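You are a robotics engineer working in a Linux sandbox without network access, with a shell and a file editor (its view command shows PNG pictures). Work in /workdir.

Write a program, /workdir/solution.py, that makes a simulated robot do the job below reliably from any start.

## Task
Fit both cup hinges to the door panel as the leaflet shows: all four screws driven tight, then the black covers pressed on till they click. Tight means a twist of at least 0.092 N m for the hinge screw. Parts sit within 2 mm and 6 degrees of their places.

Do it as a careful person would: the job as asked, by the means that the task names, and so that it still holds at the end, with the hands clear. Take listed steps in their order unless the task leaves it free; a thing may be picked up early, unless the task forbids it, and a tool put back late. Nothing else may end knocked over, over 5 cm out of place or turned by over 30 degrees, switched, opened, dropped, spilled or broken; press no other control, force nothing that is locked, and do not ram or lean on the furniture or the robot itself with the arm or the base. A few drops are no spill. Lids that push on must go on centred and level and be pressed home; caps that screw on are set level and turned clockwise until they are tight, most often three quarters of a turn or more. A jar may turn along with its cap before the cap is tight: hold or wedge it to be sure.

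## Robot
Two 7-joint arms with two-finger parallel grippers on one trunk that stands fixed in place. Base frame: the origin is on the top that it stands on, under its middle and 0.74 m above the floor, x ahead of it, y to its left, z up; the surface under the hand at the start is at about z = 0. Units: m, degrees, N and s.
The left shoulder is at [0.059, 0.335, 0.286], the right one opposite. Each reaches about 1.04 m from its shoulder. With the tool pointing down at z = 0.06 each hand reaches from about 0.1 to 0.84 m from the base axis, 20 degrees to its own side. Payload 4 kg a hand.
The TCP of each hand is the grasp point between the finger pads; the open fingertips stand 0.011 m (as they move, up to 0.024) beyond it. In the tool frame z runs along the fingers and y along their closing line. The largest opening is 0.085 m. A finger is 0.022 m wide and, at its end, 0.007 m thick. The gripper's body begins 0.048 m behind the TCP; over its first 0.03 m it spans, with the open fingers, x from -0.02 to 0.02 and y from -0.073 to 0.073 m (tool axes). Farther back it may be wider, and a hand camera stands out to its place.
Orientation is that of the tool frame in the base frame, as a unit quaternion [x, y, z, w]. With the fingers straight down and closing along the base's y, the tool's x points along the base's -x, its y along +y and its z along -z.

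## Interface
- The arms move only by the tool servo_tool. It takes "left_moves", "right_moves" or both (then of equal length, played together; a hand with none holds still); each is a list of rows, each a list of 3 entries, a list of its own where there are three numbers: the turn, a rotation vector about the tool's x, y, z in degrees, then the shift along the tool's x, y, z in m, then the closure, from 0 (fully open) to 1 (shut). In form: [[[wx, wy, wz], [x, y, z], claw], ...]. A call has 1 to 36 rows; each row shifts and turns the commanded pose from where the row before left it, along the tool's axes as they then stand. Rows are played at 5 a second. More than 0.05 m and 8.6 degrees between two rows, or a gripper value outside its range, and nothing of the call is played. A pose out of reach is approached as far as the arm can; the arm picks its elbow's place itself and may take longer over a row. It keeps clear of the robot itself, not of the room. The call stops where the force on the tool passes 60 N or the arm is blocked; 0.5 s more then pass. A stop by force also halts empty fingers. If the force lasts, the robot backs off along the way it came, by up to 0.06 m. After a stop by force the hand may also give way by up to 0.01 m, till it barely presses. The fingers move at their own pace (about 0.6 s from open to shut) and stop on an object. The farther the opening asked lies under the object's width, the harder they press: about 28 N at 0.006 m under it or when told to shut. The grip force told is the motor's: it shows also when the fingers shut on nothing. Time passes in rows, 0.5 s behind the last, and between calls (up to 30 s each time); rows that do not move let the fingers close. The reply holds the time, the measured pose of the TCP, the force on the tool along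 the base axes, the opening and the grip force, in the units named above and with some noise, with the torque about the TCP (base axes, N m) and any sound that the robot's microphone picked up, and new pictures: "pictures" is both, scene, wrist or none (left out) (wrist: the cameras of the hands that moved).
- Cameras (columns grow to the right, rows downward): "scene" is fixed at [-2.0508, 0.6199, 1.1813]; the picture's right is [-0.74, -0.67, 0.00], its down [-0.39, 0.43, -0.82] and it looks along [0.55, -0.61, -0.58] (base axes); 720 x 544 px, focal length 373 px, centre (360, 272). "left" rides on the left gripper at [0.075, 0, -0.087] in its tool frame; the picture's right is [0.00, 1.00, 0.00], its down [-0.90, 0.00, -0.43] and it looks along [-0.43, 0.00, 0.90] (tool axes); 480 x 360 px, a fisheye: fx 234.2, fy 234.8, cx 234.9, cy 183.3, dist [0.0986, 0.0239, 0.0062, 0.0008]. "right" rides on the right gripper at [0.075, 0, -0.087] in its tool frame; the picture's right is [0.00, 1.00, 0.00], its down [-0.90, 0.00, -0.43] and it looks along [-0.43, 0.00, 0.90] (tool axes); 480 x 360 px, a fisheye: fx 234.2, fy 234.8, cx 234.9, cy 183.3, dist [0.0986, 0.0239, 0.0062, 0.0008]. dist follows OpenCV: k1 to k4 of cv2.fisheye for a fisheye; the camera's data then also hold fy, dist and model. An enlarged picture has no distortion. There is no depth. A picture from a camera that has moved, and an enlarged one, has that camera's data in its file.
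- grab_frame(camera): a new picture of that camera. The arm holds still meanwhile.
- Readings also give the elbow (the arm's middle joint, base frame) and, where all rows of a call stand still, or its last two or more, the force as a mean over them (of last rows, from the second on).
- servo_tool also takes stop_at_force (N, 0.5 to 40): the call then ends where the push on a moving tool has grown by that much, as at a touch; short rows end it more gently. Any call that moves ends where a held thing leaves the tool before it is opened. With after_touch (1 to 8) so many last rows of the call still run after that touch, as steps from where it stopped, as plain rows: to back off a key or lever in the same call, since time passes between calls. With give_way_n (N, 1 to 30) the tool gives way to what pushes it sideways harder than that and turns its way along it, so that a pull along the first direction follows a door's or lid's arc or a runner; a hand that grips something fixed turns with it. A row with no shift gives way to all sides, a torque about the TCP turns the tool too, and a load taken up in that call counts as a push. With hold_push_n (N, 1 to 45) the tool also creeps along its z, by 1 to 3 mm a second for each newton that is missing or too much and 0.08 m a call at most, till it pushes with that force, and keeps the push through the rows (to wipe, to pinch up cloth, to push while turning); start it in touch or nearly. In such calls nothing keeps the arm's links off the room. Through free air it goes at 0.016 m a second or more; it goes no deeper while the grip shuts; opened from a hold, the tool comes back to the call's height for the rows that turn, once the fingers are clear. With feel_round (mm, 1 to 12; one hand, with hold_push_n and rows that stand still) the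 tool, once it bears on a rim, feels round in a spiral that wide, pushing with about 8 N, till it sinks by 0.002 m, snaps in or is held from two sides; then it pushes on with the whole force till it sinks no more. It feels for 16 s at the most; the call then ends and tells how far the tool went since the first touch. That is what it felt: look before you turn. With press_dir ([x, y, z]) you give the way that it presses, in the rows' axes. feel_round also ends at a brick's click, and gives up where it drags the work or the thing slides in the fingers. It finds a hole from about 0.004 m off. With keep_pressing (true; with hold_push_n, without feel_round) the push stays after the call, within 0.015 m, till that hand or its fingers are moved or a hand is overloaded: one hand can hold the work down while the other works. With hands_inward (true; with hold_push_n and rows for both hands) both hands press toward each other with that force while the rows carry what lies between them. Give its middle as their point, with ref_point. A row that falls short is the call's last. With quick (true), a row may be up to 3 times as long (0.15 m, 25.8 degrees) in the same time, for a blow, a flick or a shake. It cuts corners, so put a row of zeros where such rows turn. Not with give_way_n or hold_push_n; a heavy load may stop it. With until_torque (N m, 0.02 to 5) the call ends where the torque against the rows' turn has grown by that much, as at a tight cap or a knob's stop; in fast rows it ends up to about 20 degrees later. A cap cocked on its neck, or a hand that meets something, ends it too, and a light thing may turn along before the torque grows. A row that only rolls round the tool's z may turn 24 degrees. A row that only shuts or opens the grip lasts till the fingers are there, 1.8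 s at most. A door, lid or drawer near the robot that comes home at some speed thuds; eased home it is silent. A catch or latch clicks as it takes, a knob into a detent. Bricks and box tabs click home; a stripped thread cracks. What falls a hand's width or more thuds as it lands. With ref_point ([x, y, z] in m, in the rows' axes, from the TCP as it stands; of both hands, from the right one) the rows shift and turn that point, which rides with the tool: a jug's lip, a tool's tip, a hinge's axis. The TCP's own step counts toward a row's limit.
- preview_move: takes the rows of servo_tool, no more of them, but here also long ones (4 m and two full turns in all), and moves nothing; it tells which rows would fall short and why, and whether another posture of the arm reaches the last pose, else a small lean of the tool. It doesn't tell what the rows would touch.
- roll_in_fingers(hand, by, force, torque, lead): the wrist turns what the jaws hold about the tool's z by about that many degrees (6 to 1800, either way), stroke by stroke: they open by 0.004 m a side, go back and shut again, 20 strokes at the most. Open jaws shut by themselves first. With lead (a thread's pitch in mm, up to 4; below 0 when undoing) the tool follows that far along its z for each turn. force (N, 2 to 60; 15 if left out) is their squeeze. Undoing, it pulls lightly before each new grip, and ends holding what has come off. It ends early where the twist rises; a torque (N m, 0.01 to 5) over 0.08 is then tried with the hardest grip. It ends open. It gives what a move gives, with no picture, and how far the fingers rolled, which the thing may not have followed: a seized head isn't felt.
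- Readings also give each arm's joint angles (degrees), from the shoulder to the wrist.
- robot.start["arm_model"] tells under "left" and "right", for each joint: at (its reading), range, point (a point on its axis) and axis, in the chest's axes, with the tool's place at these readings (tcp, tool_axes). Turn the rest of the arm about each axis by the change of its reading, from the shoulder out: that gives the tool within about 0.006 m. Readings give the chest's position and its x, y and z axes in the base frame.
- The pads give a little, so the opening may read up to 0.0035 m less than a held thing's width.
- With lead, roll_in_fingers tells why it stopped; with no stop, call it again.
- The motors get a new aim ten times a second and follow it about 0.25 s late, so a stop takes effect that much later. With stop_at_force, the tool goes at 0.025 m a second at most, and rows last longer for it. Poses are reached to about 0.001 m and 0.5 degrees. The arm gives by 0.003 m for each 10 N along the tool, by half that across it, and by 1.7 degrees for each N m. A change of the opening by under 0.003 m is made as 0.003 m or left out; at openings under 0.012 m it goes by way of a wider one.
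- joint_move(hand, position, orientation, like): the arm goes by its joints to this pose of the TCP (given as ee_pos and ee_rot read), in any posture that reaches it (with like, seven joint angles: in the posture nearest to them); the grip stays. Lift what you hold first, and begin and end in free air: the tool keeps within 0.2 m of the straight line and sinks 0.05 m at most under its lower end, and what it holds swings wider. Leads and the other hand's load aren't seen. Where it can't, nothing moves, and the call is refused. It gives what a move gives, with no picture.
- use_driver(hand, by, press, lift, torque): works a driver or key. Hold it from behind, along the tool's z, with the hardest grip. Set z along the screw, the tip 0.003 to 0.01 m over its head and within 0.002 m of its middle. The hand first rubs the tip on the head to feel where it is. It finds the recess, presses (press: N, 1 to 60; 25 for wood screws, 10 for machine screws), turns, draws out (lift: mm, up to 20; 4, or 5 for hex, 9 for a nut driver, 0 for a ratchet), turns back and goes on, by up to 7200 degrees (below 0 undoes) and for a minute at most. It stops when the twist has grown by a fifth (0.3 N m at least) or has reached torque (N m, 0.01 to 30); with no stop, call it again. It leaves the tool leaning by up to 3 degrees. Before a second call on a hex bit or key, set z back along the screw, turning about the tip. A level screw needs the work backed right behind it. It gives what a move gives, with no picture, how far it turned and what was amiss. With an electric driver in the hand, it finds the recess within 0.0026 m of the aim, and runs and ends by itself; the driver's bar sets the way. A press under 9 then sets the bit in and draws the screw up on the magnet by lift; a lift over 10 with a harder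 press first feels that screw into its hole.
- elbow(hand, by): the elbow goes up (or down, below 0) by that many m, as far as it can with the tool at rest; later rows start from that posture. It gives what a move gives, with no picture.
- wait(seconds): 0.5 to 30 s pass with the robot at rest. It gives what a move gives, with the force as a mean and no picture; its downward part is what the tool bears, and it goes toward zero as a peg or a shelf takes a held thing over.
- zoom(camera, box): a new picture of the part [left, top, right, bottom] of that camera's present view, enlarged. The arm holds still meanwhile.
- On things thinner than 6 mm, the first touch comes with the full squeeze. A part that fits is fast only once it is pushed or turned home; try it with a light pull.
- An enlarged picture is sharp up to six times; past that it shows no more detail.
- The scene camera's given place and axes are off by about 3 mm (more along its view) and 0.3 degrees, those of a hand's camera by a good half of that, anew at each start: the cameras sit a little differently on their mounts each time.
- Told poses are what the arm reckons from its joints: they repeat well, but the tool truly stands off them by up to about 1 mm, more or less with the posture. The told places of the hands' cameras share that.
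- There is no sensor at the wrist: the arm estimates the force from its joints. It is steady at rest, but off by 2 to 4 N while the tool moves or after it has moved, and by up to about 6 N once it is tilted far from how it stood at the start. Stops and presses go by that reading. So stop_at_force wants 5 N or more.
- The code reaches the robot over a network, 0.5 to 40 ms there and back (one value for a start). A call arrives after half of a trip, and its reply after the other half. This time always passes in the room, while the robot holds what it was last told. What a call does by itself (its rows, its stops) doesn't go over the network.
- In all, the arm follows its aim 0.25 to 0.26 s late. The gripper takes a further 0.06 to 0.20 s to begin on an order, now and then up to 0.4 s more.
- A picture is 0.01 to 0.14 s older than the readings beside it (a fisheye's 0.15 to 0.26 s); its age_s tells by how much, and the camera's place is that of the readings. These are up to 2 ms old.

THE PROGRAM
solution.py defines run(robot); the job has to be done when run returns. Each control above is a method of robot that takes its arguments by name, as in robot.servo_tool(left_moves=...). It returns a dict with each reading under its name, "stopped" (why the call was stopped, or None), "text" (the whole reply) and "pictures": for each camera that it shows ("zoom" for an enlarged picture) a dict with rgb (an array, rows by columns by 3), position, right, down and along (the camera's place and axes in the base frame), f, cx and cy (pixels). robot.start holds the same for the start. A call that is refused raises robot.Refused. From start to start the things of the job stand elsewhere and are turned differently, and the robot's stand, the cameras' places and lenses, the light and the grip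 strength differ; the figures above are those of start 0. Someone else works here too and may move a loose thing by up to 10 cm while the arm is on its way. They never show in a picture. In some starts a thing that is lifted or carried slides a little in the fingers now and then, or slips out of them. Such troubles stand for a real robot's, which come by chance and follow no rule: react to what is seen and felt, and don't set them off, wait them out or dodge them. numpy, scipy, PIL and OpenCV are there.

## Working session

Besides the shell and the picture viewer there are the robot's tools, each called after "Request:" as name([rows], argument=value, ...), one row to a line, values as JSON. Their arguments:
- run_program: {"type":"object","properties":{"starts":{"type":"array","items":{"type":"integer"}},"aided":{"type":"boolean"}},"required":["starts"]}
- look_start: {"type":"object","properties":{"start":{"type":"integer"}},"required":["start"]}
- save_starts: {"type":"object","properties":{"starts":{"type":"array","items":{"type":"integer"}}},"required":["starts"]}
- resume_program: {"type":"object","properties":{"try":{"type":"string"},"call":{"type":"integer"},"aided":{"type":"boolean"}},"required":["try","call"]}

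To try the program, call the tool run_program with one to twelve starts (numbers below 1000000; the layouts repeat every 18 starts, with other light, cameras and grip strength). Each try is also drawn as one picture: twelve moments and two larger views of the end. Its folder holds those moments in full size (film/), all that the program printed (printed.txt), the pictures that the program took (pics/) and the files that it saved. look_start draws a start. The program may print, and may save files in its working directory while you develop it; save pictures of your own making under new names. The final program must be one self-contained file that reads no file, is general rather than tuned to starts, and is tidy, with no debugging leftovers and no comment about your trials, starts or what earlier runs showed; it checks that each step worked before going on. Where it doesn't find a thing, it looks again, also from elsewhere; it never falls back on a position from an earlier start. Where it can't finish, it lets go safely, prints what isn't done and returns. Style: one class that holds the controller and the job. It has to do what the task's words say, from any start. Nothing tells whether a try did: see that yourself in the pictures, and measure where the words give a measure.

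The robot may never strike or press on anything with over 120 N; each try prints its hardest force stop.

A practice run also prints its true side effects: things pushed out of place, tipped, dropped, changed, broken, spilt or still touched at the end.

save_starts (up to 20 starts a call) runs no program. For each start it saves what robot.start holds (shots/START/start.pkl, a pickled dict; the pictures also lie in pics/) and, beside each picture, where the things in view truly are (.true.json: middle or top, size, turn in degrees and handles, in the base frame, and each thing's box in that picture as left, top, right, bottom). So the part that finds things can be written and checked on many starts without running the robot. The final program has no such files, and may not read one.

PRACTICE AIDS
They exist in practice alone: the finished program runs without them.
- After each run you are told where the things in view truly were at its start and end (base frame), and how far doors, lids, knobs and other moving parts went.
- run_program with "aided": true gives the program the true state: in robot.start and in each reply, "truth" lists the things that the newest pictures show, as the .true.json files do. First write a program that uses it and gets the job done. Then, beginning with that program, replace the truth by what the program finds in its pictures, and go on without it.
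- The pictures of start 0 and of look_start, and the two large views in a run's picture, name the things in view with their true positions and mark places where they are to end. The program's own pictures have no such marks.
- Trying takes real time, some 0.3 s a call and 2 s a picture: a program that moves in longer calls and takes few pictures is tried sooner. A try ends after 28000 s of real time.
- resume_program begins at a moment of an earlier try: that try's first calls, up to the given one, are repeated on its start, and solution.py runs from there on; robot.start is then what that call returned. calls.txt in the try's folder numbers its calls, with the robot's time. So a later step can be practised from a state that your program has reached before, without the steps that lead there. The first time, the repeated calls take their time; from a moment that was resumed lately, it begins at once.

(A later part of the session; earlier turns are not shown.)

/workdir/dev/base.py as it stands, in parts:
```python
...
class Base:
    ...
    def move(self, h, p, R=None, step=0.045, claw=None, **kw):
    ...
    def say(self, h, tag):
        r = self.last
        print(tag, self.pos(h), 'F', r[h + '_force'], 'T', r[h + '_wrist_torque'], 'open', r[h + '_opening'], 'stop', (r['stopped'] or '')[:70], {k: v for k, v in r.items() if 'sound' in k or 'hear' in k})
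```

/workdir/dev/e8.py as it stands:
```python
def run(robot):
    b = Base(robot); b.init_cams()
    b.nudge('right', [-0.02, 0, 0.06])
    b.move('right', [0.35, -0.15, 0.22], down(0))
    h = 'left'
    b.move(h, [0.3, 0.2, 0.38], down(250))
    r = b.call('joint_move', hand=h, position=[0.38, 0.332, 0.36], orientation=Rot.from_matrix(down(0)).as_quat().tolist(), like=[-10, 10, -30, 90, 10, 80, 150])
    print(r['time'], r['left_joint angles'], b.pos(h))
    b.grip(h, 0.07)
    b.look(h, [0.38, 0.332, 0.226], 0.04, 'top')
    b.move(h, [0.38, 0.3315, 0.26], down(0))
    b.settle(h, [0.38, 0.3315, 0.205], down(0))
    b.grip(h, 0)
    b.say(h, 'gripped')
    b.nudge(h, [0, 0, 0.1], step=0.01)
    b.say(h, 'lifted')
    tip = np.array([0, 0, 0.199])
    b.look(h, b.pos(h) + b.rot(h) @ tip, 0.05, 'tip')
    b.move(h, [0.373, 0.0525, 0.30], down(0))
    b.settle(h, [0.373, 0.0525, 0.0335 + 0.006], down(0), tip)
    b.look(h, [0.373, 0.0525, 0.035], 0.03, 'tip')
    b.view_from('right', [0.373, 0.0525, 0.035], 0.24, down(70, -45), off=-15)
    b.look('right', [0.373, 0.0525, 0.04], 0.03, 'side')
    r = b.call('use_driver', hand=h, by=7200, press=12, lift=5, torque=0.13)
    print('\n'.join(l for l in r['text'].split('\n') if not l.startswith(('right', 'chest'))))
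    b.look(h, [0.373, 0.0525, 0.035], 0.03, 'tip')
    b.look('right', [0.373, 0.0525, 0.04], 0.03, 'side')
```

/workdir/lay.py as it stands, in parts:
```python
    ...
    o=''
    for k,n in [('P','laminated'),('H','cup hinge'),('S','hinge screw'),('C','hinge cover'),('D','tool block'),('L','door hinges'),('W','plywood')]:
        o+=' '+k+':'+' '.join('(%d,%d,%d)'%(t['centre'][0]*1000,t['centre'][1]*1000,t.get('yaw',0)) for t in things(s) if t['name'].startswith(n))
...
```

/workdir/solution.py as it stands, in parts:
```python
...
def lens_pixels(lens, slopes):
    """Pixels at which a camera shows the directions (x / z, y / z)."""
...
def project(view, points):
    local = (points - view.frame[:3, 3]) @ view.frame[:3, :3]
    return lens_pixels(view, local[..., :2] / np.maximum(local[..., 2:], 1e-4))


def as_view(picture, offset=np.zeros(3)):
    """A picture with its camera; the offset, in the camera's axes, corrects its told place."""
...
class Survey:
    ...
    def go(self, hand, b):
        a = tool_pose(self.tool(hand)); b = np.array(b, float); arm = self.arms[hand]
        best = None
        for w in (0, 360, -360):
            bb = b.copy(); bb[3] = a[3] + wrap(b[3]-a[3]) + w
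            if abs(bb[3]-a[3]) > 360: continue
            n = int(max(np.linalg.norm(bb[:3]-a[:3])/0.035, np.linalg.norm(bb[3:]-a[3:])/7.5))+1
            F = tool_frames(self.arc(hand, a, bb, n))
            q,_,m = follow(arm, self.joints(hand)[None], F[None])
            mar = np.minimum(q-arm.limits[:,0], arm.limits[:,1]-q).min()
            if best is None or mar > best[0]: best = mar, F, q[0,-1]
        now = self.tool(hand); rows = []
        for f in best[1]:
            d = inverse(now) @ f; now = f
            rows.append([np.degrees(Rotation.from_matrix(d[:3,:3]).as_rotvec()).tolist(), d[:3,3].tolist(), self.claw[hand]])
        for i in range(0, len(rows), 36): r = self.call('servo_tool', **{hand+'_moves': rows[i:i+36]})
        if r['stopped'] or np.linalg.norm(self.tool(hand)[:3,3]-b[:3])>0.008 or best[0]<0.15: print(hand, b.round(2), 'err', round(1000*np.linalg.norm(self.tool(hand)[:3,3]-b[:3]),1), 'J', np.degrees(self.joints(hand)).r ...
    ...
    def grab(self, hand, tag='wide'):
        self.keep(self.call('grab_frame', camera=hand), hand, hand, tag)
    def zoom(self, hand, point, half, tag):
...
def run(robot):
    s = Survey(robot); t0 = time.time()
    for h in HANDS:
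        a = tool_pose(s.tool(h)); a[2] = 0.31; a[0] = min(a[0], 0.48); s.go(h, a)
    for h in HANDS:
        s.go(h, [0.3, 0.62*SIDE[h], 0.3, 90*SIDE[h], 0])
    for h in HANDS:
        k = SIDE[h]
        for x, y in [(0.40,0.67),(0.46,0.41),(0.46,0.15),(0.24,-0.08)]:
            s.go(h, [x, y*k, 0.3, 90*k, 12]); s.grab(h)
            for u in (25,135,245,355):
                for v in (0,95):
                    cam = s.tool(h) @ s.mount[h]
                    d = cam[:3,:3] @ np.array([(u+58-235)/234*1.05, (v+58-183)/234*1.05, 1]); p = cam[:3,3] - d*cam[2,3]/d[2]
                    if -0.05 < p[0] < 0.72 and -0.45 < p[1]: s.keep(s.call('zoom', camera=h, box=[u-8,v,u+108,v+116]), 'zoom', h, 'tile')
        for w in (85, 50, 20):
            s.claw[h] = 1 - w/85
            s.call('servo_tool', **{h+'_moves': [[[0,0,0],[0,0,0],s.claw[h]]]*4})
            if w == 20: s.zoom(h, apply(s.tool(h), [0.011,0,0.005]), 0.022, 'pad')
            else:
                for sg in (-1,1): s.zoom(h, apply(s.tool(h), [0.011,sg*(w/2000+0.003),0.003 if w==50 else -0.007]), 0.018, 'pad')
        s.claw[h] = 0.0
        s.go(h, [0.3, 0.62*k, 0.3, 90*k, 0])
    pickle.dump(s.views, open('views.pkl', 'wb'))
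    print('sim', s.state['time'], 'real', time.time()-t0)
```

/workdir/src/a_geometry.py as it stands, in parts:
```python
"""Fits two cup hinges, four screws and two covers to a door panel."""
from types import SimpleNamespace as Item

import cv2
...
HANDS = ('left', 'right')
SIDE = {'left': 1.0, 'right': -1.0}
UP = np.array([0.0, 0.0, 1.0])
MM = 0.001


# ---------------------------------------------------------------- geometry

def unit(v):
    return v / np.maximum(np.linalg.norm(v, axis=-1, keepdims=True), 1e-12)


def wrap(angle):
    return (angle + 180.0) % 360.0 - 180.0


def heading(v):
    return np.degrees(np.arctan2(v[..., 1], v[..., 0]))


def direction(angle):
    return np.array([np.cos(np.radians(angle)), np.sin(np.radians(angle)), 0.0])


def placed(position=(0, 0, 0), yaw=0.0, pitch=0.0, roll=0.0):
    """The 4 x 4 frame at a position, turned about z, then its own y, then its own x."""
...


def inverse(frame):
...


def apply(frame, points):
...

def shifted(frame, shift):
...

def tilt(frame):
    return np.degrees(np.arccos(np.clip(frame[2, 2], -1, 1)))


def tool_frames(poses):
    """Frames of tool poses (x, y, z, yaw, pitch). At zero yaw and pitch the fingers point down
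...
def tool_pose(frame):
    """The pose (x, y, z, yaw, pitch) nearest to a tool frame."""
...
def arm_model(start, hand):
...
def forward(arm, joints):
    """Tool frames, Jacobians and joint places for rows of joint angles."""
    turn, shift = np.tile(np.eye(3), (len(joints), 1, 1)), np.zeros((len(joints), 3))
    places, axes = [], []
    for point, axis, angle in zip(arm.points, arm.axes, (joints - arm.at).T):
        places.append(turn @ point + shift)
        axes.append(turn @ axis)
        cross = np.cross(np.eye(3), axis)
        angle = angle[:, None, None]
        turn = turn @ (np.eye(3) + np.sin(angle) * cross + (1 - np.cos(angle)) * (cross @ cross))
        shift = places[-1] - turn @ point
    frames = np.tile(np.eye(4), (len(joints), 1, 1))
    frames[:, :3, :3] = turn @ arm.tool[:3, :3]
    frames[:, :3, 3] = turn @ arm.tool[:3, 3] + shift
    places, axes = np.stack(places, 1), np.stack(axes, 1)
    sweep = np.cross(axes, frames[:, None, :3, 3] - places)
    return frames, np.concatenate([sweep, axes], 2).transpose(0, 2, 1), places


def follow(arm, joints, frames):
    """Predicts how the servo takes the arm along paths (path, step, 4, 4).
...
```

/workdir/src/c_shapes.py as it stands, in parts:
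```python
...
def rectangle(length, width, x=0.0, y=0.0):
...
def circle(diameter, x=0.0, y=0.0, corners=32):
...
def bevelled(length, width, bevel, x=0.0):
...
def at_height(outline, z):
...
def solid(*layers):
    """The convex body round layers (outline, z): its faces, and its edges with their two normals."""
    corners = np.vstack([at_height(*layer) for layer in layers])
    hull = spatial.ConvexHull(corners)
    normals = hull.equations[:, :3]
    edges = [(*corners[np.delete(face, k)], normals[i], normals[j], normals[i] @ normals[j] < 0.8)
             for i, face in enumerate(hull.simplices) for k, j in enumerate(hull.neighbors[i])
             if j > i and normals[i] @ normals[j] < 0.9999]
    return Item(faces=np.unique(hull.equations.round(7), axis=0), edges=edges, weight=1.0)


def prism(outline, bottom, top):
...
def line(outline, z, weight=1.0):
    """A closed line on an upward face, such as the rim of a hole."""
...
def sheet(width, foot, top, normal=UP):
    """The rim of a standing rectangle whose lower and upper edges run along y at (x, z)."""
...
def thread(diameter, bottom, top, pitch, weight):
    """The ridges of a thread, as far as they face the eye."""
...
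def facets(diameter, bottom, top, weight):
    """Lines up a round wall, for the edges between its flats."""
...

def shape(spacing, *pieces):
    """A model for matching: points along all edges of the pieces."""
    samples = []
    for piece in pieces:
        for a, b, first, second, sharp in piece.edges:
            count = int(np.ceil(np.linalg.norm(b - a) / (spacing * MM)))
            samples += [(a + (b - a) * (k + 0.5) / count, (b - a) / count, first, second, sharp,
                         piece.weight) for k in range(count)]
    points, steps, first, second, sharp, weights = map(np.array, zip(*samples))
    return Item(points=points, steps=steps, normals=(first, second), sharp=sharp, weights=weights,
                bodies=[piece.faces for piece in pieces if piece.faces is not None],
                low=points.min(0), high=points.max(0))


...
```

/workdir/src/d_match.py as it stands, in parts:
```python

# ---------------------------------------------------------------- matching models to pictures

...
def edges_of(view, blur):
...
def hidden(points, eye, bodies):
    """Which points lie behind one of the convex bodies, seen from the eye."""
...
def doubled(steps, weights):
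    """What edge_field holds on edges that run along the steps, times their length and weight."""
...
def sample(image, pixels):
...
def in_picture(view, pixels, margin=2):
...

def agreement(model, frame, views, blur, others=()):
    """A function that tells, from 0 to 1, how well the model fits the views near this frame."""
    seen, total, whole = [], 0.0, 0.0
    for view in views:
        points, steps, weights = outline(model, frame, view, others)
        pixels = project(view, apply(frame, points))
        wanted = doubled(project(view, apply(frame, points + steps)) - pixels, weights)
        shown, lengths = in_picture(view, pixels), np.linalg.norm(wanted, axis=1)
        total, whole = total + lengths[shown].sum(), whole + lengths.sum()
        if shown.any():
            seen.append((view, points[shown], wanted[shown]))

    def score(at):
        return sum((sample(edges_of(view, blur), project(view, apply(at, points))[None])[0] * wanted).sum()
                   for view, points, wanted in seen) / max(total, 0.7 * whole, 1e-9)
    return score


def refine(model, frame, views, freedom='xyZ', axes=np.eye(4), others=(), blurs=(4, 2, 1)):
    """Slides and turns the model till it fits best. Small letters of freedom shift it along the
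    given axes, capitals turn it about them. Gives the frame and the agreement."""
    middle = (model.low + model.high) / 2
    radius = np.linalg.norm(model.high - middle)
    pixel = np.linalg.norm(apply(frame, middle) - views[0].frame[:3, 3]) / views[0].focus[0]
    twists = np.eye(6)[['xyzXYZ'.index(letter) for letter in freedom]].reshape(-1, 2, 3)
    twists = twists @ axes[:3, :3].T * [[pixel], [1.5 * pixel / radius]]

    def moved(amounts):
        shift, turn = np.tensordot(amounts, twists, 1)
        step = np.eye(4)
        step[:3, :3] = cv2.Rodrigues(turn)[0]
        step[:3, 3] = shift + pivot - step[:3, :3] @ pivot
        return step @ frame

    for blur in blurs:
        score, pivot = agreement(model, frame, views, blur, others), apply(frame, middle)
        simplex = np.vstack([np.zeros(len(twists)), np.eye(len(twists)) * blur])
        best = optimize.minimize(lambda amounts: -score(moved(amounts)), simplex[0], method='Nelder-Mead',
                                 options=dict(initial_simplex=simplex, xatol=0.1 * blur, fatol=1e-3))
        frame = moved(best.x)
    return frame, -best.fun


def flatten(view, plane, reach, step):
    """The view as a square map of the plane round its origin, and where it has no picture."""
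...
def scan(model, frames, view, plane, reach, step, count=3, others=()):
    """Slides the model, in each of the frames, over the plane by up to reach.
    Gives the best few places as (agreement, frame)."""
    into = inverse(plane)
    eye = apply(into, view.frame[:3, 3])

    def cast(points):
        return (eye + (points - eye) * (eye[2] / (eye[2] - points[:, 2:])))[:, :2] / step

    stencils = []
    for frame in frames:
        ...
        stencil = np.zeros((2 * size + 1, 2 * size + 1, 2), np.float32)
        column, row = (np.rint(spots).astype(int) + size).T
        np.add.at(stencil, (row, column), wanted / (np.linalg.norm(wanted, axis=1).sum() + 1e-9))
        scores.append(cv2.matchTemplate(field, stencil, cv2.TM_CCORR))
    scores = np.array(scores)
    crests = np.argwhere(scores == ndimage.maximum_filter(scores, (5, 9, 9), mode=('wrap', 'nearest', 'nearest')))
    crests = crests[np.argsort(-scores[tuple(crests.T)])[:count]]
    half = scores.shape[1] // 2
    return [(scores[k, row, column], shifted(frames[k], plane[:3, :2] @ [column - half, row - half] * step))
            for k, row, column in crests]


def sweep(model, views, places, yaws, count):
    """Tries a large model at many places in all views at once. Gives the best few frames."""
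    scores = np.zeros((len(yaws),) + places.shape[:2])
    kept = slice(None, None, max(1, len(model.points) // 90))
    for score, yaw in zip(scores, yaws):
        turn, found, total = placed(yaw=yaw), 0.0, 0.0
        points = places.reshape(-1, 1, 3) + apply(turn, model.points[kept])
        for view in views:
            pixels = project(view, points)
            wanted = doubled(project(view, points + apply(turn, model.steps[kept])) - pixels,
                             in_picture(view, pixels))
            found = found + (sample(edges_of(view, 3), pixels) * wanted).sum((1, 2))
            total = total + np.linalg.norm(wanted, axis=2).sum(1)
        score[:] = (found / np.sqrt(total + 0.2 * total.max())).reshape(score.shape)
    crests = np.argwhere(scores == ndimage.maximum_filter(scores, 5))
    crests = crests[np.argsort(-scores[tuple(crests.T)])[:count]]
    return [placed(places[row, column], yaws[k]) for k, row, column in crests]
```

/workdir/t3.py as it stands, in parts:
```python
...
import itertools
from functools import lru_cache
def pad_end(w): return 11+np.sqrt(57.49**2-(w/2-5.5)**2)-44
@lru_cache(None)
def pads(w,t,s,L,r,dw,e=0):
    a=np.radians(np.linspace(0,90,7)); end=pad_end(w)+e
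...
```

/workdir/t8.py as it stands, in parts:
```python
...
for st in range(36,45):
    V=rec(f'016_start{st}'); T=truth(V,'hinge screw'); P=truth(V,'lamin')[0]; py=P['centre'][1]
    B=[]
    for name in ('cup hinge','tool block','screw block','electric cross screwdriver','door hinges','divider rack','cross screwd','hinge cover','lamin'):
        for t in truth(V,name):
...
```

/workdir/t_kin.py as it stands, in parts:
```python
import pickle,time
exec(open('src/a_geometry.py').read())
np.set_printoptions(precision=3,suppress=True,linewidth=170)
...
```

View /workdir/pics/m1.png

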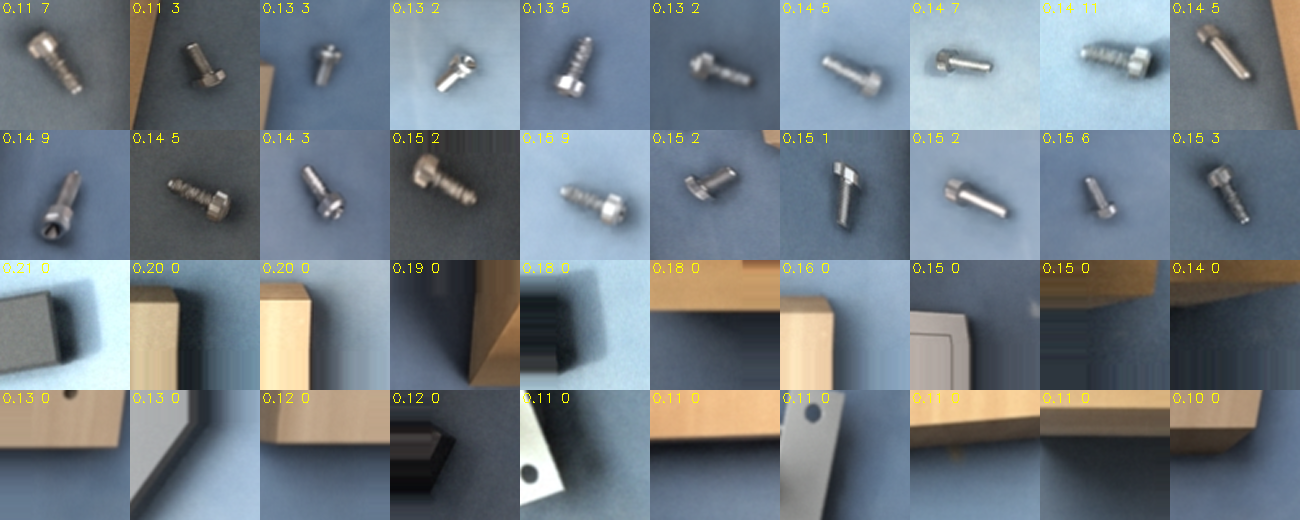

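```bash
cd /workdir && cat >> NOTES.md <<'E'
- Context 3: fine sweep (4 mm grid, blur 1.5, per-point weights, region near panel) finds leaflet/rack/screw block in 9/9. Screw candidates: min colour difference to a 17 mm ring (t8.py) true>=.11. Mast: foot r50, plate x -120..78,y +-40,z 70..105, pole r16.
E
python - <<'E'
s=open('src/a_geometry.py').read()
s=s.replace('''from types import SimpleNamespace as Item
''','''from functools import lru_cache
from itertools import product
from types import SimpleNamespace
''')
s=s.replace('''MM = 0.001
''','''MM = 0.001


class Item(SimpleNamespace):
    """A plain record that equals only itself."""
    __eq__, __ne__, __hash__ = object.__eq__, object.__ne__, object.__hash__


class Trouble(Exception):
    """A step went wrong; it may be tried again."""
''')
s=s.replace('''def tilt(frame):''','''def turned(frame, yaw):
    """The frame turned about the upright line through its origin."""
    return placed(frame[:3, 3], yaw) @ shifted(frame, -frame[:3, 3])


def difference(first, second):
    """The distance and the angle between two frames."""
    step = inverse(first) @ second
    return np.linalg.norm(step[:3, 3]), np.degrees(Rotation.from_matrix(step[:3, :3]).magnitude())


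def between(first, second, step, turn=7.5):
    """Frames in even steps from after the first up to the second."""
    distance, angle = difference(first, second)
    twist = Rotation.from_matrix(second[:3, :3] @ first[:3, :3].T).as_rotvec()
    parts = np.linspace(0, 1, int(max(distance / step, angle / turn)) + 2)[1:, None]
    frames = first + parts[..., None] * (second - first)
    frames[:, :3, :3] = Rotation.from_rotvec(parts * twist).as_matrix() @ first[:3, :3]
    return list(frames)


def tilt(frame):''')
open('src/a_geometry.py','w').write(s)

s=open('src/c_shapes.py').read()
s=s.replace("return Item(faces=np.unique(hull.equations.round(7), axis=0), edges=edges, weight=1.0)",
 "return Item(faces=np.unique(hull.equations.round(7), axis=0), edges=edges, weight=1.0,\n                box=(corners.min(0), corners.max(0)))")
a=s.index('def shape(')
s=s[:a]+'''def shape(spacing, *pieces, boxes=None, **traits):
    """A model: points along all edges of the pieces to match, and boxes to keep clear of."""
    samples, solids = [], [piece for piece in pieces if piece.faces is not None]
    for piece in pieces:
        for a, b, first, second, sharp in piece.edges:
            count = int(np.ceil(np.linalg.norm(b - a) / (spacing * MM)))
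            samples += [(a + (b - a) * (k + 0.5) / count, (b - a) / count, first, second, sharp,
                         piece.weight) for k in range(count)]
    points, steps, first, second, sharp, weights = map(np.array, zip(*samples))
    return Item(points=points, steps=steps, normals=(first, second), sharp=sharp, weights=weights,
                bodies=[piece.faces for piece in solids], middle=(points.min(0) + points.max(0)) / 2,
                boxes=extents(*boxes) if boxes else [piece.box for piece in solids], **traits)


def extents(*ranges):
    """Boxes, as their low and high corners, from their ranges in x, y and z."""
    return [np.reshape(numbers, (3, 2)).T * MM for numbers in ranges]


def pad_end(opening):
    """How far the fingertips stand beyond the TCP; they swing on links."""
    return np.sqrt((57.49 * MM) ** 2 - (opening / 2 - 5.5 * MM) ** 2) - 33 * MM


@lru_cache(None)
def fingers(millimetres):
    """The model of both finger pads, in the tool's frame, at an opening."""
    end, angles = pad_end(millimetres * MM) / MM, np.radians(np.linspace(0, 90, 5))
    profile = [(side * (6.5 + 4.5 * np.cos(angle)), end - 4.5 + 4.5 * np.sin(angle))
               for side in (-1, 1) for angle in angles] + [(-11, end - 37.5), (11, end - 37.5)]
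    return shape(1, *[solid(*[([(x, side * (millimetres / 2 + y)) for y in layer], z) for x, z in profile])
                      for side in (-1, 1) for layer in ((0.15, 1.75), (1.75, 6.85))])


PANEL_TOP, CUP_FLOOR, SCREW_LENGTH = 18 * MM, 6.5 * MM, 14.4 * MM
CUPS = [(77.5, -85.0), (77.5, 85.0)]
FLANGE_X, HOLES_Y, POST_X = -9.5, (-22.5, 22.5), 10.0
LYING = placed((0, 0, 4.4 * MM), pitch=79)

PANEL = shape(2, prism(rectangle(200, 300), 0, 18), *[line(circle(35.4, x, y), 18, 2) for x, y in CUPS],
              *[line(circle(4.3, x + FLANGE_X, y + dy, 16), 18, 4) for x, y in CUPS for dy in HOLES_Y])

FOOT = [prism(circle(34.9), 0, 11.5), prism(rectangle(17, 59.8, FLANGE_X), 11.5, 13.1),
        *[line(circle(5.7, FLANGE_X, y, 16), 13.1, 3) for y in HOLES_Y]]
POST = bevelled(12.7, 16.9, 0.75, POST_X)
HINGE = shape(1, *FOOT, solid((POST, 20), (POST, 74.3), (rectangle(11.2, 15.4, POST_X), 75)),
              name='hinge', coarse=shape(1, *FOOT), level=13 * MM, grain=0.7 * MM, turns=range(0, 360, 6),
              size=0.055, sure=0.3, rest=np.eye(4))
COVER = shape(1, solid((rectangle(23, 66), 0), (rectangle(23, 66), 8.5), (rectangle(20, 63), 10)),
              name='cover', level=8 * MM, grain=0.7 * MM, turns=range(-90, 90, 5), size=0.05, sure=0.3,
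              rest=np.eye(4))
SCREW = shape(0.4, solid((circle(8.9), -2.1), (circle(8.9), 1.0), (circle(7.3), 2.1)),
              solid((circle(4.8), -2.1), (circle(4.8), -13.3), (circle(3.6), -14.4)), line(circle(5.8), 2.1),
              thread(5.0, -13.3, -3.1, 0.5, 0.35), facets(8.95, -2.1, 1.0, 0.5),
              name='screw', level=0, grain=0.15 * MM, turns=range(0, 360, 10), size=0.026, sure=0.17, rest=LYING)

CROSS = np.array([[x * a - y * b, x * b + y * a] for a, b in ((1, 0), (0, 1), (-1, 0), (0, -1))
                  for x, y in ((6, -1.1), (6, 1.1), (1.1, 1.1))])
DRIVER = shape(1.5, solid((bevelled(38, 38, 2), 86), (bevelled(42, 42, 2.5), 88.5),
                          (bevelled(42, 42, 2.5), 217.5), (bevelled(37, 37, 2), 220)), line(CROSS, 220, 3),
               *[sheet(28, (21 * side, 96), (21 * side, 186), np.array([side, 0, 0])) for side in (-1, 1)],
               solid((circle(1), 0), (circle(5), 6), (circle(5), 16)), prism(circle(6.2), 16, 86),
               name='driver', level=0.22, grain=0.6 * MM, turns=range(-45, 46, 5), size=0.07, sure=0.15,
               rest=placed((0, 0, 6 * MM)))
BLOCK = shape(2, prism(rectangle(105, 70), 0, 70), line(circle(11), 70, 3),
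              level=0.07, grain=MM, turns=range(-45, 46, 5), size=0.085, sure=0.2)

SCREW_BLOCK = shape(4, line(rectangle(40, 136), 16), *[line(circle(5, 0, y, 6), 16) for y in (-48, -16, 16, 48)],
                    boxes=[(-21, 21, -69, 69, 0, 16)])
LEAFLET = shape(12, sheet(420, (0, 0), (0, 327)), boxes=[(-2, 200, -213, 213, 0, 329)])
RACK = shape(8, sheet(193, (90, 13), (84, 155)),
             *[line(rectangle(5, length, 54 - 36 * k), 52) for k, length in enumerate((188, 188, 117, 117, 117))],
             boxes=[(-110, 110, -63, 63, 0, 53), (12, 60, -98, 98, 0, 53), (80, 95, -101, 101, 0, 157)])
WALL = Item(boxes=extents((0, 500, -2000, 2000, 0, 1500)))
UNSEEN = Item(boxes=extents((-500, 1500, -2000, 0, 0, 268)))
STAND = Item(boxes=extents(
    (-1000, 1500, -2000, 2000, -100, 0), (-120, 78, -40, 40, 70, 105), (-20, 20, -20, 20, 0, 900),
    *[(x - a, x + a, y - b, y + b, 0, top) for x, y, top in ((0, 0, 70), (60, 330, 340), (60, -330, 340))
      for a, b in ((50, 22), (22, 50), (38, 38))]))
'''
open('src/c_shapes.py','w').write(s)

s=open('src/d_match.py').read()
s=s.replace('''def agreement(model, frame, views, blur, others=()):
    """A function that tells, from 0 to 1, how well the model fits the views near this frame."""''','''def agreement(model, frame, views, blur, others=(), share=0.7):
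    """A function that tells, from 0 to 1, how well the model fits the views near this frame.
    It counts against the fit if less than the given share of the model is in the pictures."""''')
s=s.replace("max(total, 0.7 * whole, 1e-9)","max(total, share * whole, 1e-9)")
s=s.replace("others=(), blurs=(4, 2, 1)):","others=(), blurs=(3, 1.5), share=0.7):")
s=s.replace('''    middle = (model.low + model.high) / 2
    radius = np.linalg.norm(model.high - middle)
    pixel = np.linalg.norm(apply(frame, middle)''','''    radius = np.linalg.norm(model.points - model.middle, axis=1).max()
    pixel = np.linalg.norm(apply(frame, model.middle)''')
s=s.replace("agreement(model, frame, views, blur, others), apply(frame, middle)","agreement(model, frame, views, blur, others, share), apply(frame, model.middle)")
s=s.replace("Gives the best few places as (agreement, frame).","Gives the best few frames.")
s=s.replace('''[(scores[k, row, column], shifted(frames[k], plane[:3, :2] @ [column - half, row - half] * step))
            for k, row, column in crests]''','''[shifted(frames[k], plane[:3, :2] @ [column - half, row - half] * step) for k, row, column in crests]''')
a=s.index('def sweep(')
s=s[:a]+'''def best_fit(fits):
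    return max(fits, key=lambda fit: fit[1], default=(None, 0.0))


def match(model, frame, view, reach, turns, others=()):
    """The best frame, and its agreement, of a model that is slid and turned on its support."""
    found = scan(getattr(model, 'coarse', model), [turned(frame, turn) for turn in turns], view,
                 placed(frame[:3, 3] + UP * model.level), reach, model.grain, 4, others)
    return best_fit(refine(model, guess, [view], others=others) for guess in found)


def joined(parts):
    """One model made of several (model, frame)."""
    def gathered(pick):
        return np.concatenate([pick(model, frame) for model, frame in parts])

    return Item(points=gathered(lambda model, frame: apply(frame, model.points)),
                steps=gathered(lambda model, frame: model.steps @ frame[:3, :3].T),
                normals=[gathered(lambda model, frame: model.normals[k] @ frame[:3, :3].T) for k in (0, 1)],
                sharp=gathered(lambda model, _: model.sharp), weights=gathered(lambda model, _: model.weights),
                bodies=[faces @ inverse(frame) for model, frame in parts for faces in model.bodies],
                middle=apply(parts[0][1], parts[0][0].middle))


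def grid(reach, step):
    """Level shifts by up to reach, which is given for x and y."""
    return np.array([(x, y, 0) for x, y in product(*[np.arange(-limit, limit, step) for limit in reach])])


def sweep(model, frames, views, reach):
    """Slides a wire model over the table in all views at once. Gives its best frame and agreement."""
    shifts, fits = grid(reach, 4 * MM), []
    for frame in frames:
        points, found, total = shifts[:, None] + apply(frame, model.points), 0.0, 0.0
        for view in views:
            pixels = project(view, points)
            steps = project(view, points + model.steps @ frame[:3, :3].T) - pixels
            shown = in_picture(view, pixels)
            found = found + (sample(edges_of(view, 1.5), pixels) * unit(doubled(steps, shown))).sum((1, 2))
            total = total + shown.sum(1)
        scores = found / (total + 0.2 * total.max() + 1)
        fits.append((shifted(frame, shifts[scores.argmax()]), scores.max()))
    return best_fit(fits)


def orange_handle(frame, views, reach):
    """The frame near a given one in which the driver's handle covers most orange, and how much."""
    shifts = grid(reach, 4 * MM)
    inside = np.vstack([at_height(rectangle(38, 38), z) for z in range(95, 220, 20)])
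    points, found, total = shifts[:, None] + apply(frame, inside), 0.0, 0.0
    for view in views:
        red, green, blue = view.rgb.astype(np.float32).transpose(2, 0, 1) + 10
        orange = ((red > 1.6 * green) & (red > 2.4 * blue) & (red > 90)).astype(np.float32)
        pixels = project(view, points)
        found = found + sample(cv2.blur(orange, (5, 5)), pixels).sum(1)
        total = total + in_picture(view, pixels).sum(1)
    scores = found / (total + len(inside))
    return shifted(frame, shifts[scores.argmax()]), scores.max()


def specks(view, centre, reach, step=0.5 * MM):
    """Places of a screw's size that look unlike all that lies round them, as (point, strength)."""
    rgb, blank = flatten(view, placed(centre), reach, step)
    soft = np.log(cv2.GaussianBlur(rgb, (0, 0), 1.0) + np.float32(25))
    odd = np.full(blank.shape, 0.25, np.float32)
    for shift in np.rint(circle(34 * MM / step, corners=24)).astype(int):
        odd = np.minimum(odd, cv2.absdiff(soft, np.roll(soft, shift, (0, 1))) @ np.float32([1 / 3] * 3))
    strength = cv2.GaussianBlur(odd, (0, 0), 3 * MM / step)
    strength[ndimage.maximum_filter(blank, int(32 * MM / step), mode='constant', cval=True)] = 0
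    crests = np.argwhere((strength == ndimage.maximum_filter(strength, 21)) & (strength > 0.05))
    return [(centre + np.append(crest[::-1] - len(blank) // 2, 0) * step, strength[tuple(crest)]) for crest in crests]
'''
open('src/d_match.py','w').write(s)
E
cat > src/e_room.py <<'E'


# ---------------------------------------------------------------- room to move

def hand_spheres(opening):
    """Spheres (x, y, z, radius) in the tool's frame that fill the fingers, wrist and camera."""
    half, end = opening / MM / 2, pad_end(opening) / MM
    finger = [(x, half + 3.5, end - back, 3.5) for x in (-7.5, 0, 7.5) for back in (3.5, 11, 19, 27)]
    finger += [(0, half + 8, end - 32, 10), (0, half + 18, end - 48, 15), (0, half / 2 + 8, end - 62, 20),
               (0, half / 2 + 40, -72, 16)]
    body = [(0, 0, -100, 42), (0, 0, -135, 47), (0, 0, -175, 48), (0, 0, -215, 48), (0, 0, -260, 50),
            (0, 0, -310, 55), (83, 0, -105, 28), (50, 0, -125, 27)]
    return np.array(finger + [(x, -y, z, radius) for x, y, z, radius in finger] + body) * MM


def load_spheres(model, hold):
    """Points all over a held thing's boxes, as spheres in the tool's frame."""
    points = [point for low, high in model.boxes for point in
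              product(*[np.linspace(a, b, int((b - a) / 0.025) + 2) for a, b in zip(low, high)])]
    return np.column_stack([apply(hold, points), np.zeros(len(points))])


def carried(frames, spheres):
    """The spheres of a tool at each of its frames."""
    centres = spheres[:, :3] @ frames[..., :3, :3].swapaxes(-1, -2) + frames[..., None, :3, 3]
    return np.concatenate([centres, np.broadcast_to(spheres[:, 3:], centres.shape[:-1] + (1,))], -1)


def link_spheres(places):
    """Spheres along the upper arm and the forearm, from the places of the joints."""
    centres = np.stack([places[..., k, :] * (1 - part) + places[..., k + 2, :] * part
                        for k in (1, 3) for part in (0.4, 0.6, 0.8, 1.0)], -2)
    return np.concatenate([centres, np.full(centres.shape[:-1] + (1,), 0.055)], -1)


def boxes_of(things):
    return [(shifted(thing.frame, thing.frame[:3, :3] @ (low + high) / 2), (high - low) / 2)
            for thing in things for low, high in thing.model.boxes]


def gaps(spheres, boxes, margin):
    """How far each sphere is from the nearest box; boxes over margin below it don't count."""
    flat = spheres.reshape(-1, 4)
    result, bottom = np.full(len(flat), 1.0), flat[:, 2] - flat[:, 3] - margin
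    for frame, half in boxes:
        near = np.flatnonzero(bottom < frame[2, 3] + np.abs(frame[2, :3]) @ half)
        outside = np.abs((flat[near, :3] - frame[:3, 3]) @ frame[:3, :3]) - half
        distance = np.linalg.norm(np.maximum(outside, 0), axis=1) + np.minimum(outside.max(1, initial=-1), 0)
        result[near] = np.minimum(result[near], distance - flat[near, 3])
    return result.reshape(spheres.shape[:-1])


def screened(point, eye, boxes, margin):
    """Whether one of the boxes, grown by the margin, holds a point or hides it from the eye."""
    bodies = [np.column_stack([np.vstack([np.eye(3), -np.eye(3)]), -np.tile(half + margin, 2)]) @ inverse(frame)
              for frame, half in boxes]
    return hidden(point[None], eye, bodies)[0]


def strain(arm, frames, spheres, boxes):
    """The cost of each row of tool frames: infinite where one is out of reach or has no room."""
    wrist = frames[..., :3, 3] - 0.3095 * frames[..., :3, 2] - arm.shoulder
    reach = np.linalg.norm(wrist, axis=-1)
    cost = np.where((reach > 0.26) & (reach < 0.715), ((reach - 0.5) / 0.22) ** 4, np.inf).max(1)
    facing = np.abs(wrap(heading(frames[:, 0, :3, 0]) - heading(wrist[:, 0])))
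    cost += (np.maximum(facing - 140, 0) / 40) ** 2
    near = np.isfinite(cost)
    gap = gaps(carried(frames[near], spheres), boxes, 0).min((1, 2), initial=1)
    cost[near] += np.where(gap < 0, np.inf, 3 * np.maximum(1 - gap / (8 * MM), 0) ** 2)
    return cost


def path(centre, start, goal, height, bend, count):
    """Tool poses from start to goal: up to the height, across, and down again. With bend they go
    round the centre. The first and the last five are on the upright legs."""
    ends = np.array([start, goal])
    ends[:, 2] = np.maximum(ends[:, 2], height)
    across, offsets = np.linspace(*ends, count + 1), ends[:, :2] - centre[:2]
    if bend:
        radius = np.linspace(*np.linalg.norm(offsets, axis=1), count + 1)
        angle = np.radians(np.linspace(*heading(offsets), count + 1))
        across[:, :2] = centre[:2] + (radius * [np.cos(angle), np.sin(angle)]).T
    return np.vstack([np.linspace(start, ends[0], 6)[:-1], across, np.linspace(ends[1], goal, 6)[1:]])


def route(arm, joints, start, goal, spheres, boxes):
    """The best way between two tool frames that keeps the arm inside its limits and clear of
    the boxes: its frames, its cost and the joint angles at its end. None if there is no way."""
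    start, goal = tool_pose(start), tool_pose(goal)
    turn = wrap(goal[3] - start[3])
    for winding in (turn, turn - np.copysign(360, turn)):
        goal[3] = start[3] + winding
        count = int(max(np.linalg.norm(goal[:3] - start[:3]) / 0.025, np.linalg.norm(goal[3:] - start[3:]) / 7.5)) + 1
        poses = np.array([path(arm.shoulder, start, goal, min(start[2], goal[2]) + rise, bend, count)
                          for rise in (0, 0.025, 0.06, 0.12, 0.2, 0.3) for bend in (True, False)])
        frames = tool_frames(poses)
        angles, places, misses = follow(arm, np.tile(joints, (len(poses), 1)), frames)
        slack = np.degrees(np.minimum(angles - arm.limits[:, 0], arm.limits[:, 1] - angles)).min(2)
        able = (slack >= min(5, slack[0, 0] - 0.5)).all(1) & (misses < 0.01).all(1)
        if not able.any():
            continue
        frames, angles, slack = frames[able], angles[able], slack[able]
        gap = gaps(np.concatenate([carried(frames, spheres), link_spheres(places[able])], 2), boxes, 0.025).min(2)
        needed = np.concatenate([[min(gap[0, 0] - MM, 0)] * 5, [(12 if count > 1 else 4) * MM] * (count + 1), [0] * 5])
        cost = (np.linalg.norm(np.diff(frames[..., :3, 3], axis=1), axis=2).sum(1)
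                + 0.05 * np.abs(np.diff(angles, axis=1)).sum((1, 2))
                + 0.5 * np.maximum(1 - gap[:, 5:-5].min(1) / 0.025, 0)
                + np.maximum(1 - slack[:, 5:].min(1) / 20, 0) ** 2 + 2 * np.maximum(1 - slack[:, -1] / 25, 0) ** 2)
        cost[(gap < needed).any(1)] = np.inf
        if np.isfinite(cost.min()):
            return Item(frames=frames[cost.argmin()], cost=cost.min(), joints=angles[cost.argmin(), -1])
    return None


# ---------------------------------------------------------------- ways to hold the parts

def grasp(model, point, yaw, pitch, spot, width, spare, cost, final=True):
    """A hold in which a point of the resting part, given from its place on the table, lies at a
    spot of the tool. Only a final one serves to fit the part; the others can set it aside."""
    tool = tool_frames([*point, yaw, pitch]) @ placed(-np.array(spot))
    return Item(hold=inverse(tool) @ model.rest, width=width * MM, opening=min(width + spare, 85) * MM,
                cost=cost, final=final, spot=np.array(spot))


def low_grasp(model, height, clearance, yaw, pitch, aside, width, spare, cost, final):
    """A hold close over the table, at the end of the pads or, when pitched, at their low corner."""
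    depth, sine, cosine = height - clearance, abs(np.sin(np.radians(pitch))), np.cos(np.radians(pitch))
    inset = depth / (sine + cosine)
    across = -np.sign(pitch) * (11 - inset) if pitch else aside
    spot = (across * MM, 0, pad_end(width * MM) - inset * MM)
    return grasp(model, UP * height * MM, yaw, pitch, spot, width, spare, cost, final)


HINGE.grasps = [grasp(HINGE, (POST_X * MM, 0, 0.06), yaw, pitch, (0, 0, 0.01), 12.7 if yaw % 180 else 16.9, 22,
                      abs(yaw) / 150 + abs(pitch) / 25)
                for yaw in (0, 90, -90, 180) for pitch in (0, 25, -25, 45)]
COVER.grasps = [low_grasp(COVER, 5, 1.5 if pitch else 3, yaw, pitch, 0, 23 if yaw % 180 else 66, 19,
                          abs(pitch) / 40, not (pitch or yaw % 180))
                for yaw in (0, 90, -90, 180) for pitch in (0, 25, -25, 45)]
SCREW.grasps = [low_grasp(SCREW, 4.4, 0.5, 0, pitch, 0, 8.9, 11, abs(pitch - 62) / 20, True)
                for pitch in (54, 62, 70)]
SCREW.grasps += [low_grasp(SCREW, 4.4, 0.8, yaw, pitch, aside, 8.9, 9, abs(pitch) / 40 + abs(aside) / 20, False)
                 for yaw in (0, 180) for pitch, aside in ((0, 0), (0, 7), (0, -7), (25, 0), (-25, 0), (45, 0))]
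DRIVER.grasps = [grasp(DRIVER, (0, 0, 0.205), yaw, 0, (-2 * MM, 0, 0), 42, 30, 0) for yaw in (0, 180)]

HINGE.hover, COVER.hover, SCREW.hover, DRIVER.hover = 0.045, 0.035, 0.03, 0.09
E
cat > src/f_job.py <<'E'


# ---------------------------------------------------------------- the robot at its job

class HingeFitter:
    """One hand works at a time while the other is parked. Every step is tried again, after a
    new look, until its check has passed."""

    def __init__(self, robot):
        self.robot, self.state = robot, robot.start
        self.arms = {hand: arm_model(robot.start, hand) for hand in HANDS}
        self.lens = {hand: as_view(robot.start['pictures'][hand]) for hand in HANDS}
        self.mount = {hand: inverse(self.tool(hand)) @ self.lens[hand].frame for hand in HANDS}
        self.offset = {hand: np.zeros(3) for hand in HANDS}
        self.claw = {hand: 0.0 for hand in HANDS}
        self.hand, self.parked, self.load = HANDS[0], False, None
        self.things, self.missed_at, self.mirages = [], [], []
        self.stand = self.add(STAND, np.eye(4))
        self.wall = self.add(WALL, placed((0.565, 0, 0)))
        self.unseen = self.add(UNSEEN, placed((0, 1.2, 0)))
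        self.panel = self.driver = self.block = None
        self.cups = [Item(name=f'the {side} hinge', seat=placed((x * MM, y * MM, CUP_FLOOR)), hinge=None, cover=None)
                     for side, (x, y) in zip(('right', 'left'), CUPS)]
        self.holes = [Item(name=f'the {side} screw of {cup.name}', cup=cup, screw=None, tight=False,
                           seat=cup.seat @ placed((FLANGE_X * MM, y * MM, PANEL_TOP - CUP_FLOOR)))
                      for cup in self.cups for side, y in zip(('right', 'left'), HOLES_Y)]
        self.setbacks, self.dice = 0, np.random.default_rng(0)

    # ------------------------------------------------------------ readings and what is known

    def call(self, name, **arguments):
        try:
            reply = getattr(self.robot, name)(**arguments)
        except self.robot.Refused as refusal:
            raise Trouble(f'{name} was refused: {refusal}')
        if 'left_ee_pos' in reply:
            self.state = reply
        return reply

    def reading(self, name, hand=None):
        return np.array(self.state[f'{hand or self.hand}_{name}'])

    def tool(self, hand=None):
        frame = placed(self.reading('ee_pos', hand))
        frame[:3, :3] = Rotation.from_quat(self.reading('ee_rot', hand)).as_matrix()
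        return frame

    def joints(self, hand=None):
        return np.radians(self.reading('joint angles', hand))

    def add(self, model, frame, score=1.0):
        """Notes a thing. Its seat is its frame on the panel once it is fitted there."""
        self.things.append(Item(model=model, frame=frame, score=score, seat=None, examined=False))
        return self.things[-1]

    def loose(self, model):
        return [thing for thing in self.things if thing.model is model and thing.seat is None]

    def fitted(self):
        return [thing for thing in self.things if thing.seat is not None]

    def obstacles(self, *spared):
        held = self.load and self.load.thing
        return boxes_of(thing for thing in self.things if thing is not held and thing not in spared)

    def spheres(self, hand):
        """The room that a hand takes as it is now."""
        spheres = hand_spheres(min(self.reading('opening', hand), 0.085))
        if self.load and hand == self.hand:
            return np.vstack([spheres, load_spheres(self.load.thing.model, self.load.hold)])
        return spheres

    def in_view(self):
        """The fingers and what they hold, as (model, frame)."""
        parts = [(fingers(round(self.reading('opening') / MM)), self.tool())]
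        return parts + ([(self.load.thing.model, self.tool() @ self.load.hold)] if self.load else [])

    def move_panel(self, frame):
        self.panel.frame = frame
        for thing in self.fitted():
            thing.frame = frame @ thing.seat

    # ------------------------------------------------------------ moving

    def play(self, frames, **options):
        """Takes the tool through frames. Tells whether a wanted touch ended the move."""
        rows, now = [], self.tool()
        for frame in frames:
            step, now = inverse(now) @ frame, frame
            rows.append([Rotation.from_matrix(step[:3, :3]).as_rotvec(degrees=True).tolist(),
                         step[:3, 3].tolist(), self.claw[self.hand]])
        for first in range(0, len(rows), 36):
            stopped = self.call('servo_tool', **{f'{self.hand}_moves': rows[first:first + 36]}, **options)['stopped']
            if self.load and self.reading('opening') < self.load.grasp.width - 4 * MM:
                self.lose_load()
            if stopped and not options:
                raise Trouble(f'a move was stopped: {stopped}')
            if stopped:
                return True
        return False

    def slide(self, frame, step=0.02, **options):
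        return self.play(between(self.tool(), frame, step), **options)

    def rise(self, height, step=0.015):
        self.slide(shifted(self.tool(), UP * height), step)

    def settle(self, frame, point=np.zeros(3), tolerance=0.3 * MM):
        """Goes to a frame and corrects until a point of the tool is where that frame puts it."""
        self.slide(frame, 0.012)
        for _ in range(10):
            error = apply(frame, point) - apply(self.tool(), point)
            if np.linalg.norm(error * [1, 1, 0.5]) < tolerance:
                break
            self.slide(shifted(self.tool(), 0.6 * error))

    def lower(self, depth, force=6, step=MM):
        """Goes straight down until it touches or has come that far. Tells whether it touched."""
        return self.slide(shifted(self.tool(), -UP * depth), step, stop_at_force=force)

    def grip(self, opening):
        self.claw[self.hand] = float(np.clip(1 - opening / 0.085, 0, 1))
        self.play([self.tool()] * 2)

    def travel(self, goal):
        """Takes the hand to a frame by a way that is clear."""
        way = route(self.arms[self.hand], self.joints(), self.tool(), goal, self.spheres(self.hand), self.obstacles())
        if way is None:
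            raise Trouble('there is no clear way for the arm')
        self.parked = False
        for leg in (way.frames[5:6], way.frames[6:-5], way.frames[-1:]):
            corners = [self.tool(), *leg]
            if max(np.divide(difference(corners[0], corners[-1]), (3 * MM, 2))) > 1:
                self.play([frame for a, b in zip(corners, corners[1:]) for frame in between(a, b, 0.035, 8)])
        if difference(self.tool(), goal)[0] > 3 * MM:
            self.slide(goal)
        if max(np.divide(difference(self.tool(), goal), (8 * MM, 4))) > 1:
            raise Trouble('the arm fell short of its goal')

    def park(self):
        """Takes the hand up and aside, and gives the arm its plain posture with the elbow up."""
        hand, bearing = self.hand, 55 * SIDE[self.hand]
        place = self.arms[hand].shoulder * [1, 1, 0] + 0.36 * direction(bearing) + 0.35 * UP
        frame = tool_frames([*place, bearing + 180, 0])
        if self.parked:
            return
        self.travel(frame)
        if self.joints()[1] < 0 and abs(self.joints()[0]) > np.pi / 2:
            self.call('joint_move', hand=hand, position=place.tolist(), like=[-bearing, 10, 0, 90, 0, 80, 0],
                      orientation=Rotation.from_matrix(frame[:3, :3]).as_quat().tolist())
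        elif abs(self.joints()[2]) > np.radians(25):
            self.call('elbow', hand=hand, by=0.2)
        self.parked = True

    def use(self, hand):
        if hand != self.hand:
            self.park()
            self.hand = hand

    def choose(self, options):
        """The cheapest option whose hand can go through all its stops. An option has a hand, a cost
        and stops (frame, spheres, boxes). After setbacks the costs are shaken, to try other ways."""
        best, ways, found = None, {}, 0
        for option in options:
            option.cost += (option.hand != self.hand) * 0.4 + self.dice.random() * min(self.setbacks, 4) * 0.5
        options = sorted((option for option in options if option.cost < np.inf), key=lambda option: option.cost)
        for option in options:
            if found >= 4 or len(ways) > 80 or best and option.cost > best.cost - 0.3:
                break
            joints, frame, key = self.joints(option.hand), self.tool(option.hand), option.hand.encode()
            for goal, spheres, boxes in option.stops:
                key += goal.tobytes()
                if key not in ways:
                    ways[key] = route(self.arms[option.hand], joints, frame, goal, spheres, boxes)
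                if ways[key] is None:
                    break
                joints, frame, option.cost = ways[key].joints, goal, option.cost + ways[key].cost
            else:
                found += 1
                best = option if best is None or option.cost < best.cost else best
        return best

    # ------------------------------------------------------------ seeing

    def overview(self):
        """The upper part of the hand camera's picture, where the fingers are not in the way."""
        view = as_view(self.call('grab_frame', camera=self.hand)['pictures'][self.hand], self.offset[self.hand])
        view.rgb = view.rgb[:205]
        return view

    def closeup(self, point, size):
        """An enlarged picture that reaches by size to all sides of a point."""
        local = apply(inverse(self.tool() @ self.mount[self.hand]), point)
        pixels = lens_pixels(self.lens[self.hand], (local[:2] + circle(2 * size, corners=4)) / local[2])
        corners = np.clip([pixels.min(0), pixels.max(0)], 0, self.lens[self.hand].rgb.shape[1::-1])
        reply = self.call('zoom', camera=self.hand, box=[int(value) for value in corners.flat])
        return as_view(reply['pictures']['zoom'], self.offset[self.hand])

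    def calibrate(self):
        """Finds how far the camera sits off its told place, from where it shows the open pads."""
        tool, model = self.tool(), fingers(round(self.reading('opening') / MM, 1))
        views = [self.closeup(apply(tool, (0.011, side * 0.0455, -0.007)), 0.018) for side in (-1, 1)]
        guesses = [tool @ placed(np.array(shift) * MM) for shift in
                   product(np.linspace(-4, 4, 9), np.linspace(-3, 3, 11), np.linspace(-7, 7, 11))]
        guesses.sort(key=agreement(model, tool, views, 5), reverse=True)
        frame, score = best_fit(refine(model, guess, views, 'xyz', tool, blurs=(4, 2, 1)) for guess in guesses[:4])
        if score > 0.2:
            self.offset[self.hand] += (tool[:3, 3] - frame[:3, 3]) @ views[0].frame[:3, :3]

    def look_at(self, point, distances, slant, yaws):
        """Brings a camera to one of the distances from a point, which it then sees at a slant
        from the fingers' direction. Views from straight above are preferred."""
        ray, options, boxes = np.array([-np.sin(np.radians(slant)), 0, np.cos(np.radians(slant))]), [], self.obstacles()
        sights = list(product(distances, yaws, (0, 12, -12, 25, -25, 40)))
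        screens = boxes_of(thing for thing in self.things if thing.model in (HINGE, DRIVER, BLOCK, RACK, LEAFLET, STAND))
        for hand in (self.hand,) if self.load else HANDS:
            eye, spheres = self.mount[hand][:3, 3], self.spheres(hand)
            frames = np.array([tool_frames([*point, yaw, slant + lean]) @ placed(-eye - distance * ray)
                               for distance, yaw, lean in sights])
            costs = strain(self.arms[hand], frames[:, None], spheres + [0, 0, 0, 5 * MM], boxes)
            options += [Item(hand=hand, stops=[(frame, spheres, boxes)],
                             cost=cost + (lean / 20) ** 2 + 3 * (distance / distances[0] - 1)
                             + 3 * screened(point + UP * 5 * MM, apply(frame, eye), screens, 2 * MM))
                        for frame, cost, (distance, _, lean) in zip(frames, costs, sights) if cost < np.inf]
        option = self.choose(options)
        if option is None:
            raise Trouble('no camera can be brought over the place')
        self.use(option.hand)
        self.travel(option.stops[0][0])

    def look_over(self, point):
        self.look_at(np.array([*point[:2], 0]), (0.41, 0.46, 0.58), 8, range(0, 360, 90))
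        return self.overview()

    def find_panel(self, spots):
        """Looks down on one spot after another until the panel shows. Gives the views."""
        views = []
        for spot in spots:
            views.append(self.look_over(spot))
            centre = np.array([*spot[:2], 0])
            guesses = scan(PANEL, [placed(centre, yaw) for yaw in range(-60, 61, 4)], views[-1],
                           placed(centre + UP * PANEL_TOP), 0.25, 3 * MM, 4)
            frame, score = best_fit(refine(PANEL, guess, views[-1:], blurs=(2, 1)) for guess in guesses)
            if score > 0.42:
                self.panel = self.panel or self.add(PANEL, frame)
                self.move_panel(frame)
                return views
        raise Trouble('the panel was not found')

    def find_furnishings(self, views):
        """Finds what stands round the panel, and frees the room that was unseen until then."""
        centre = self.panel.frame[:3, 3]
        fits = {LEAFLET: sweep(LEAFLET, [placed(centre + (0.17, 0, 0), yaw, 36.2) for yaw in (-4, 0, 4)], views, (0.1, 0.15)),
                RACK: sweep(RACK, [placed(centre + (0.03, -0.43, 0))], views, (0.12, 0.12)),
                SCREW_BLOCK: sweep(SCREW_BLOCK, [placed(centre - (0.19, 0, 0))], views, (0.07, 0.12)),
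                DRIVER: orange_handle(placed(centre + (0.05, 0.22, 0)) @ DRIVER.rest, views, (0.15, 0.15))}
        if min(score for _, score in fits.values()) < 0.12:
            raise Trouble('not all that stands round the panel was found')
        things = {model: self.add(model, frame) for model, (frame, _) in fits.items()}
        self.driver = things[DRIVER]
        self.block = self.add(BLOCK, self.driver.frame @ inverse(DRIVER.rest))
        self.wall.frame = placed((things[LEAFLET].frame[0, 3] + 0.19, 0, 0))
        self.unseen.frame = placed((0, things[RACK].frame[1, 3] - 0.1, 0))

    def tiles(self, point):
        """Four enlarged pictures that cover the table round a point, with their middles."""
        centres = [np.array([*point[:2] + shift, 0]) for shift in rectangle(0.16, 0.16)]
        return [(self.closeup(centre, 0.105), centre) for centre in centres]

    def support(self, point, eye, spared=None):
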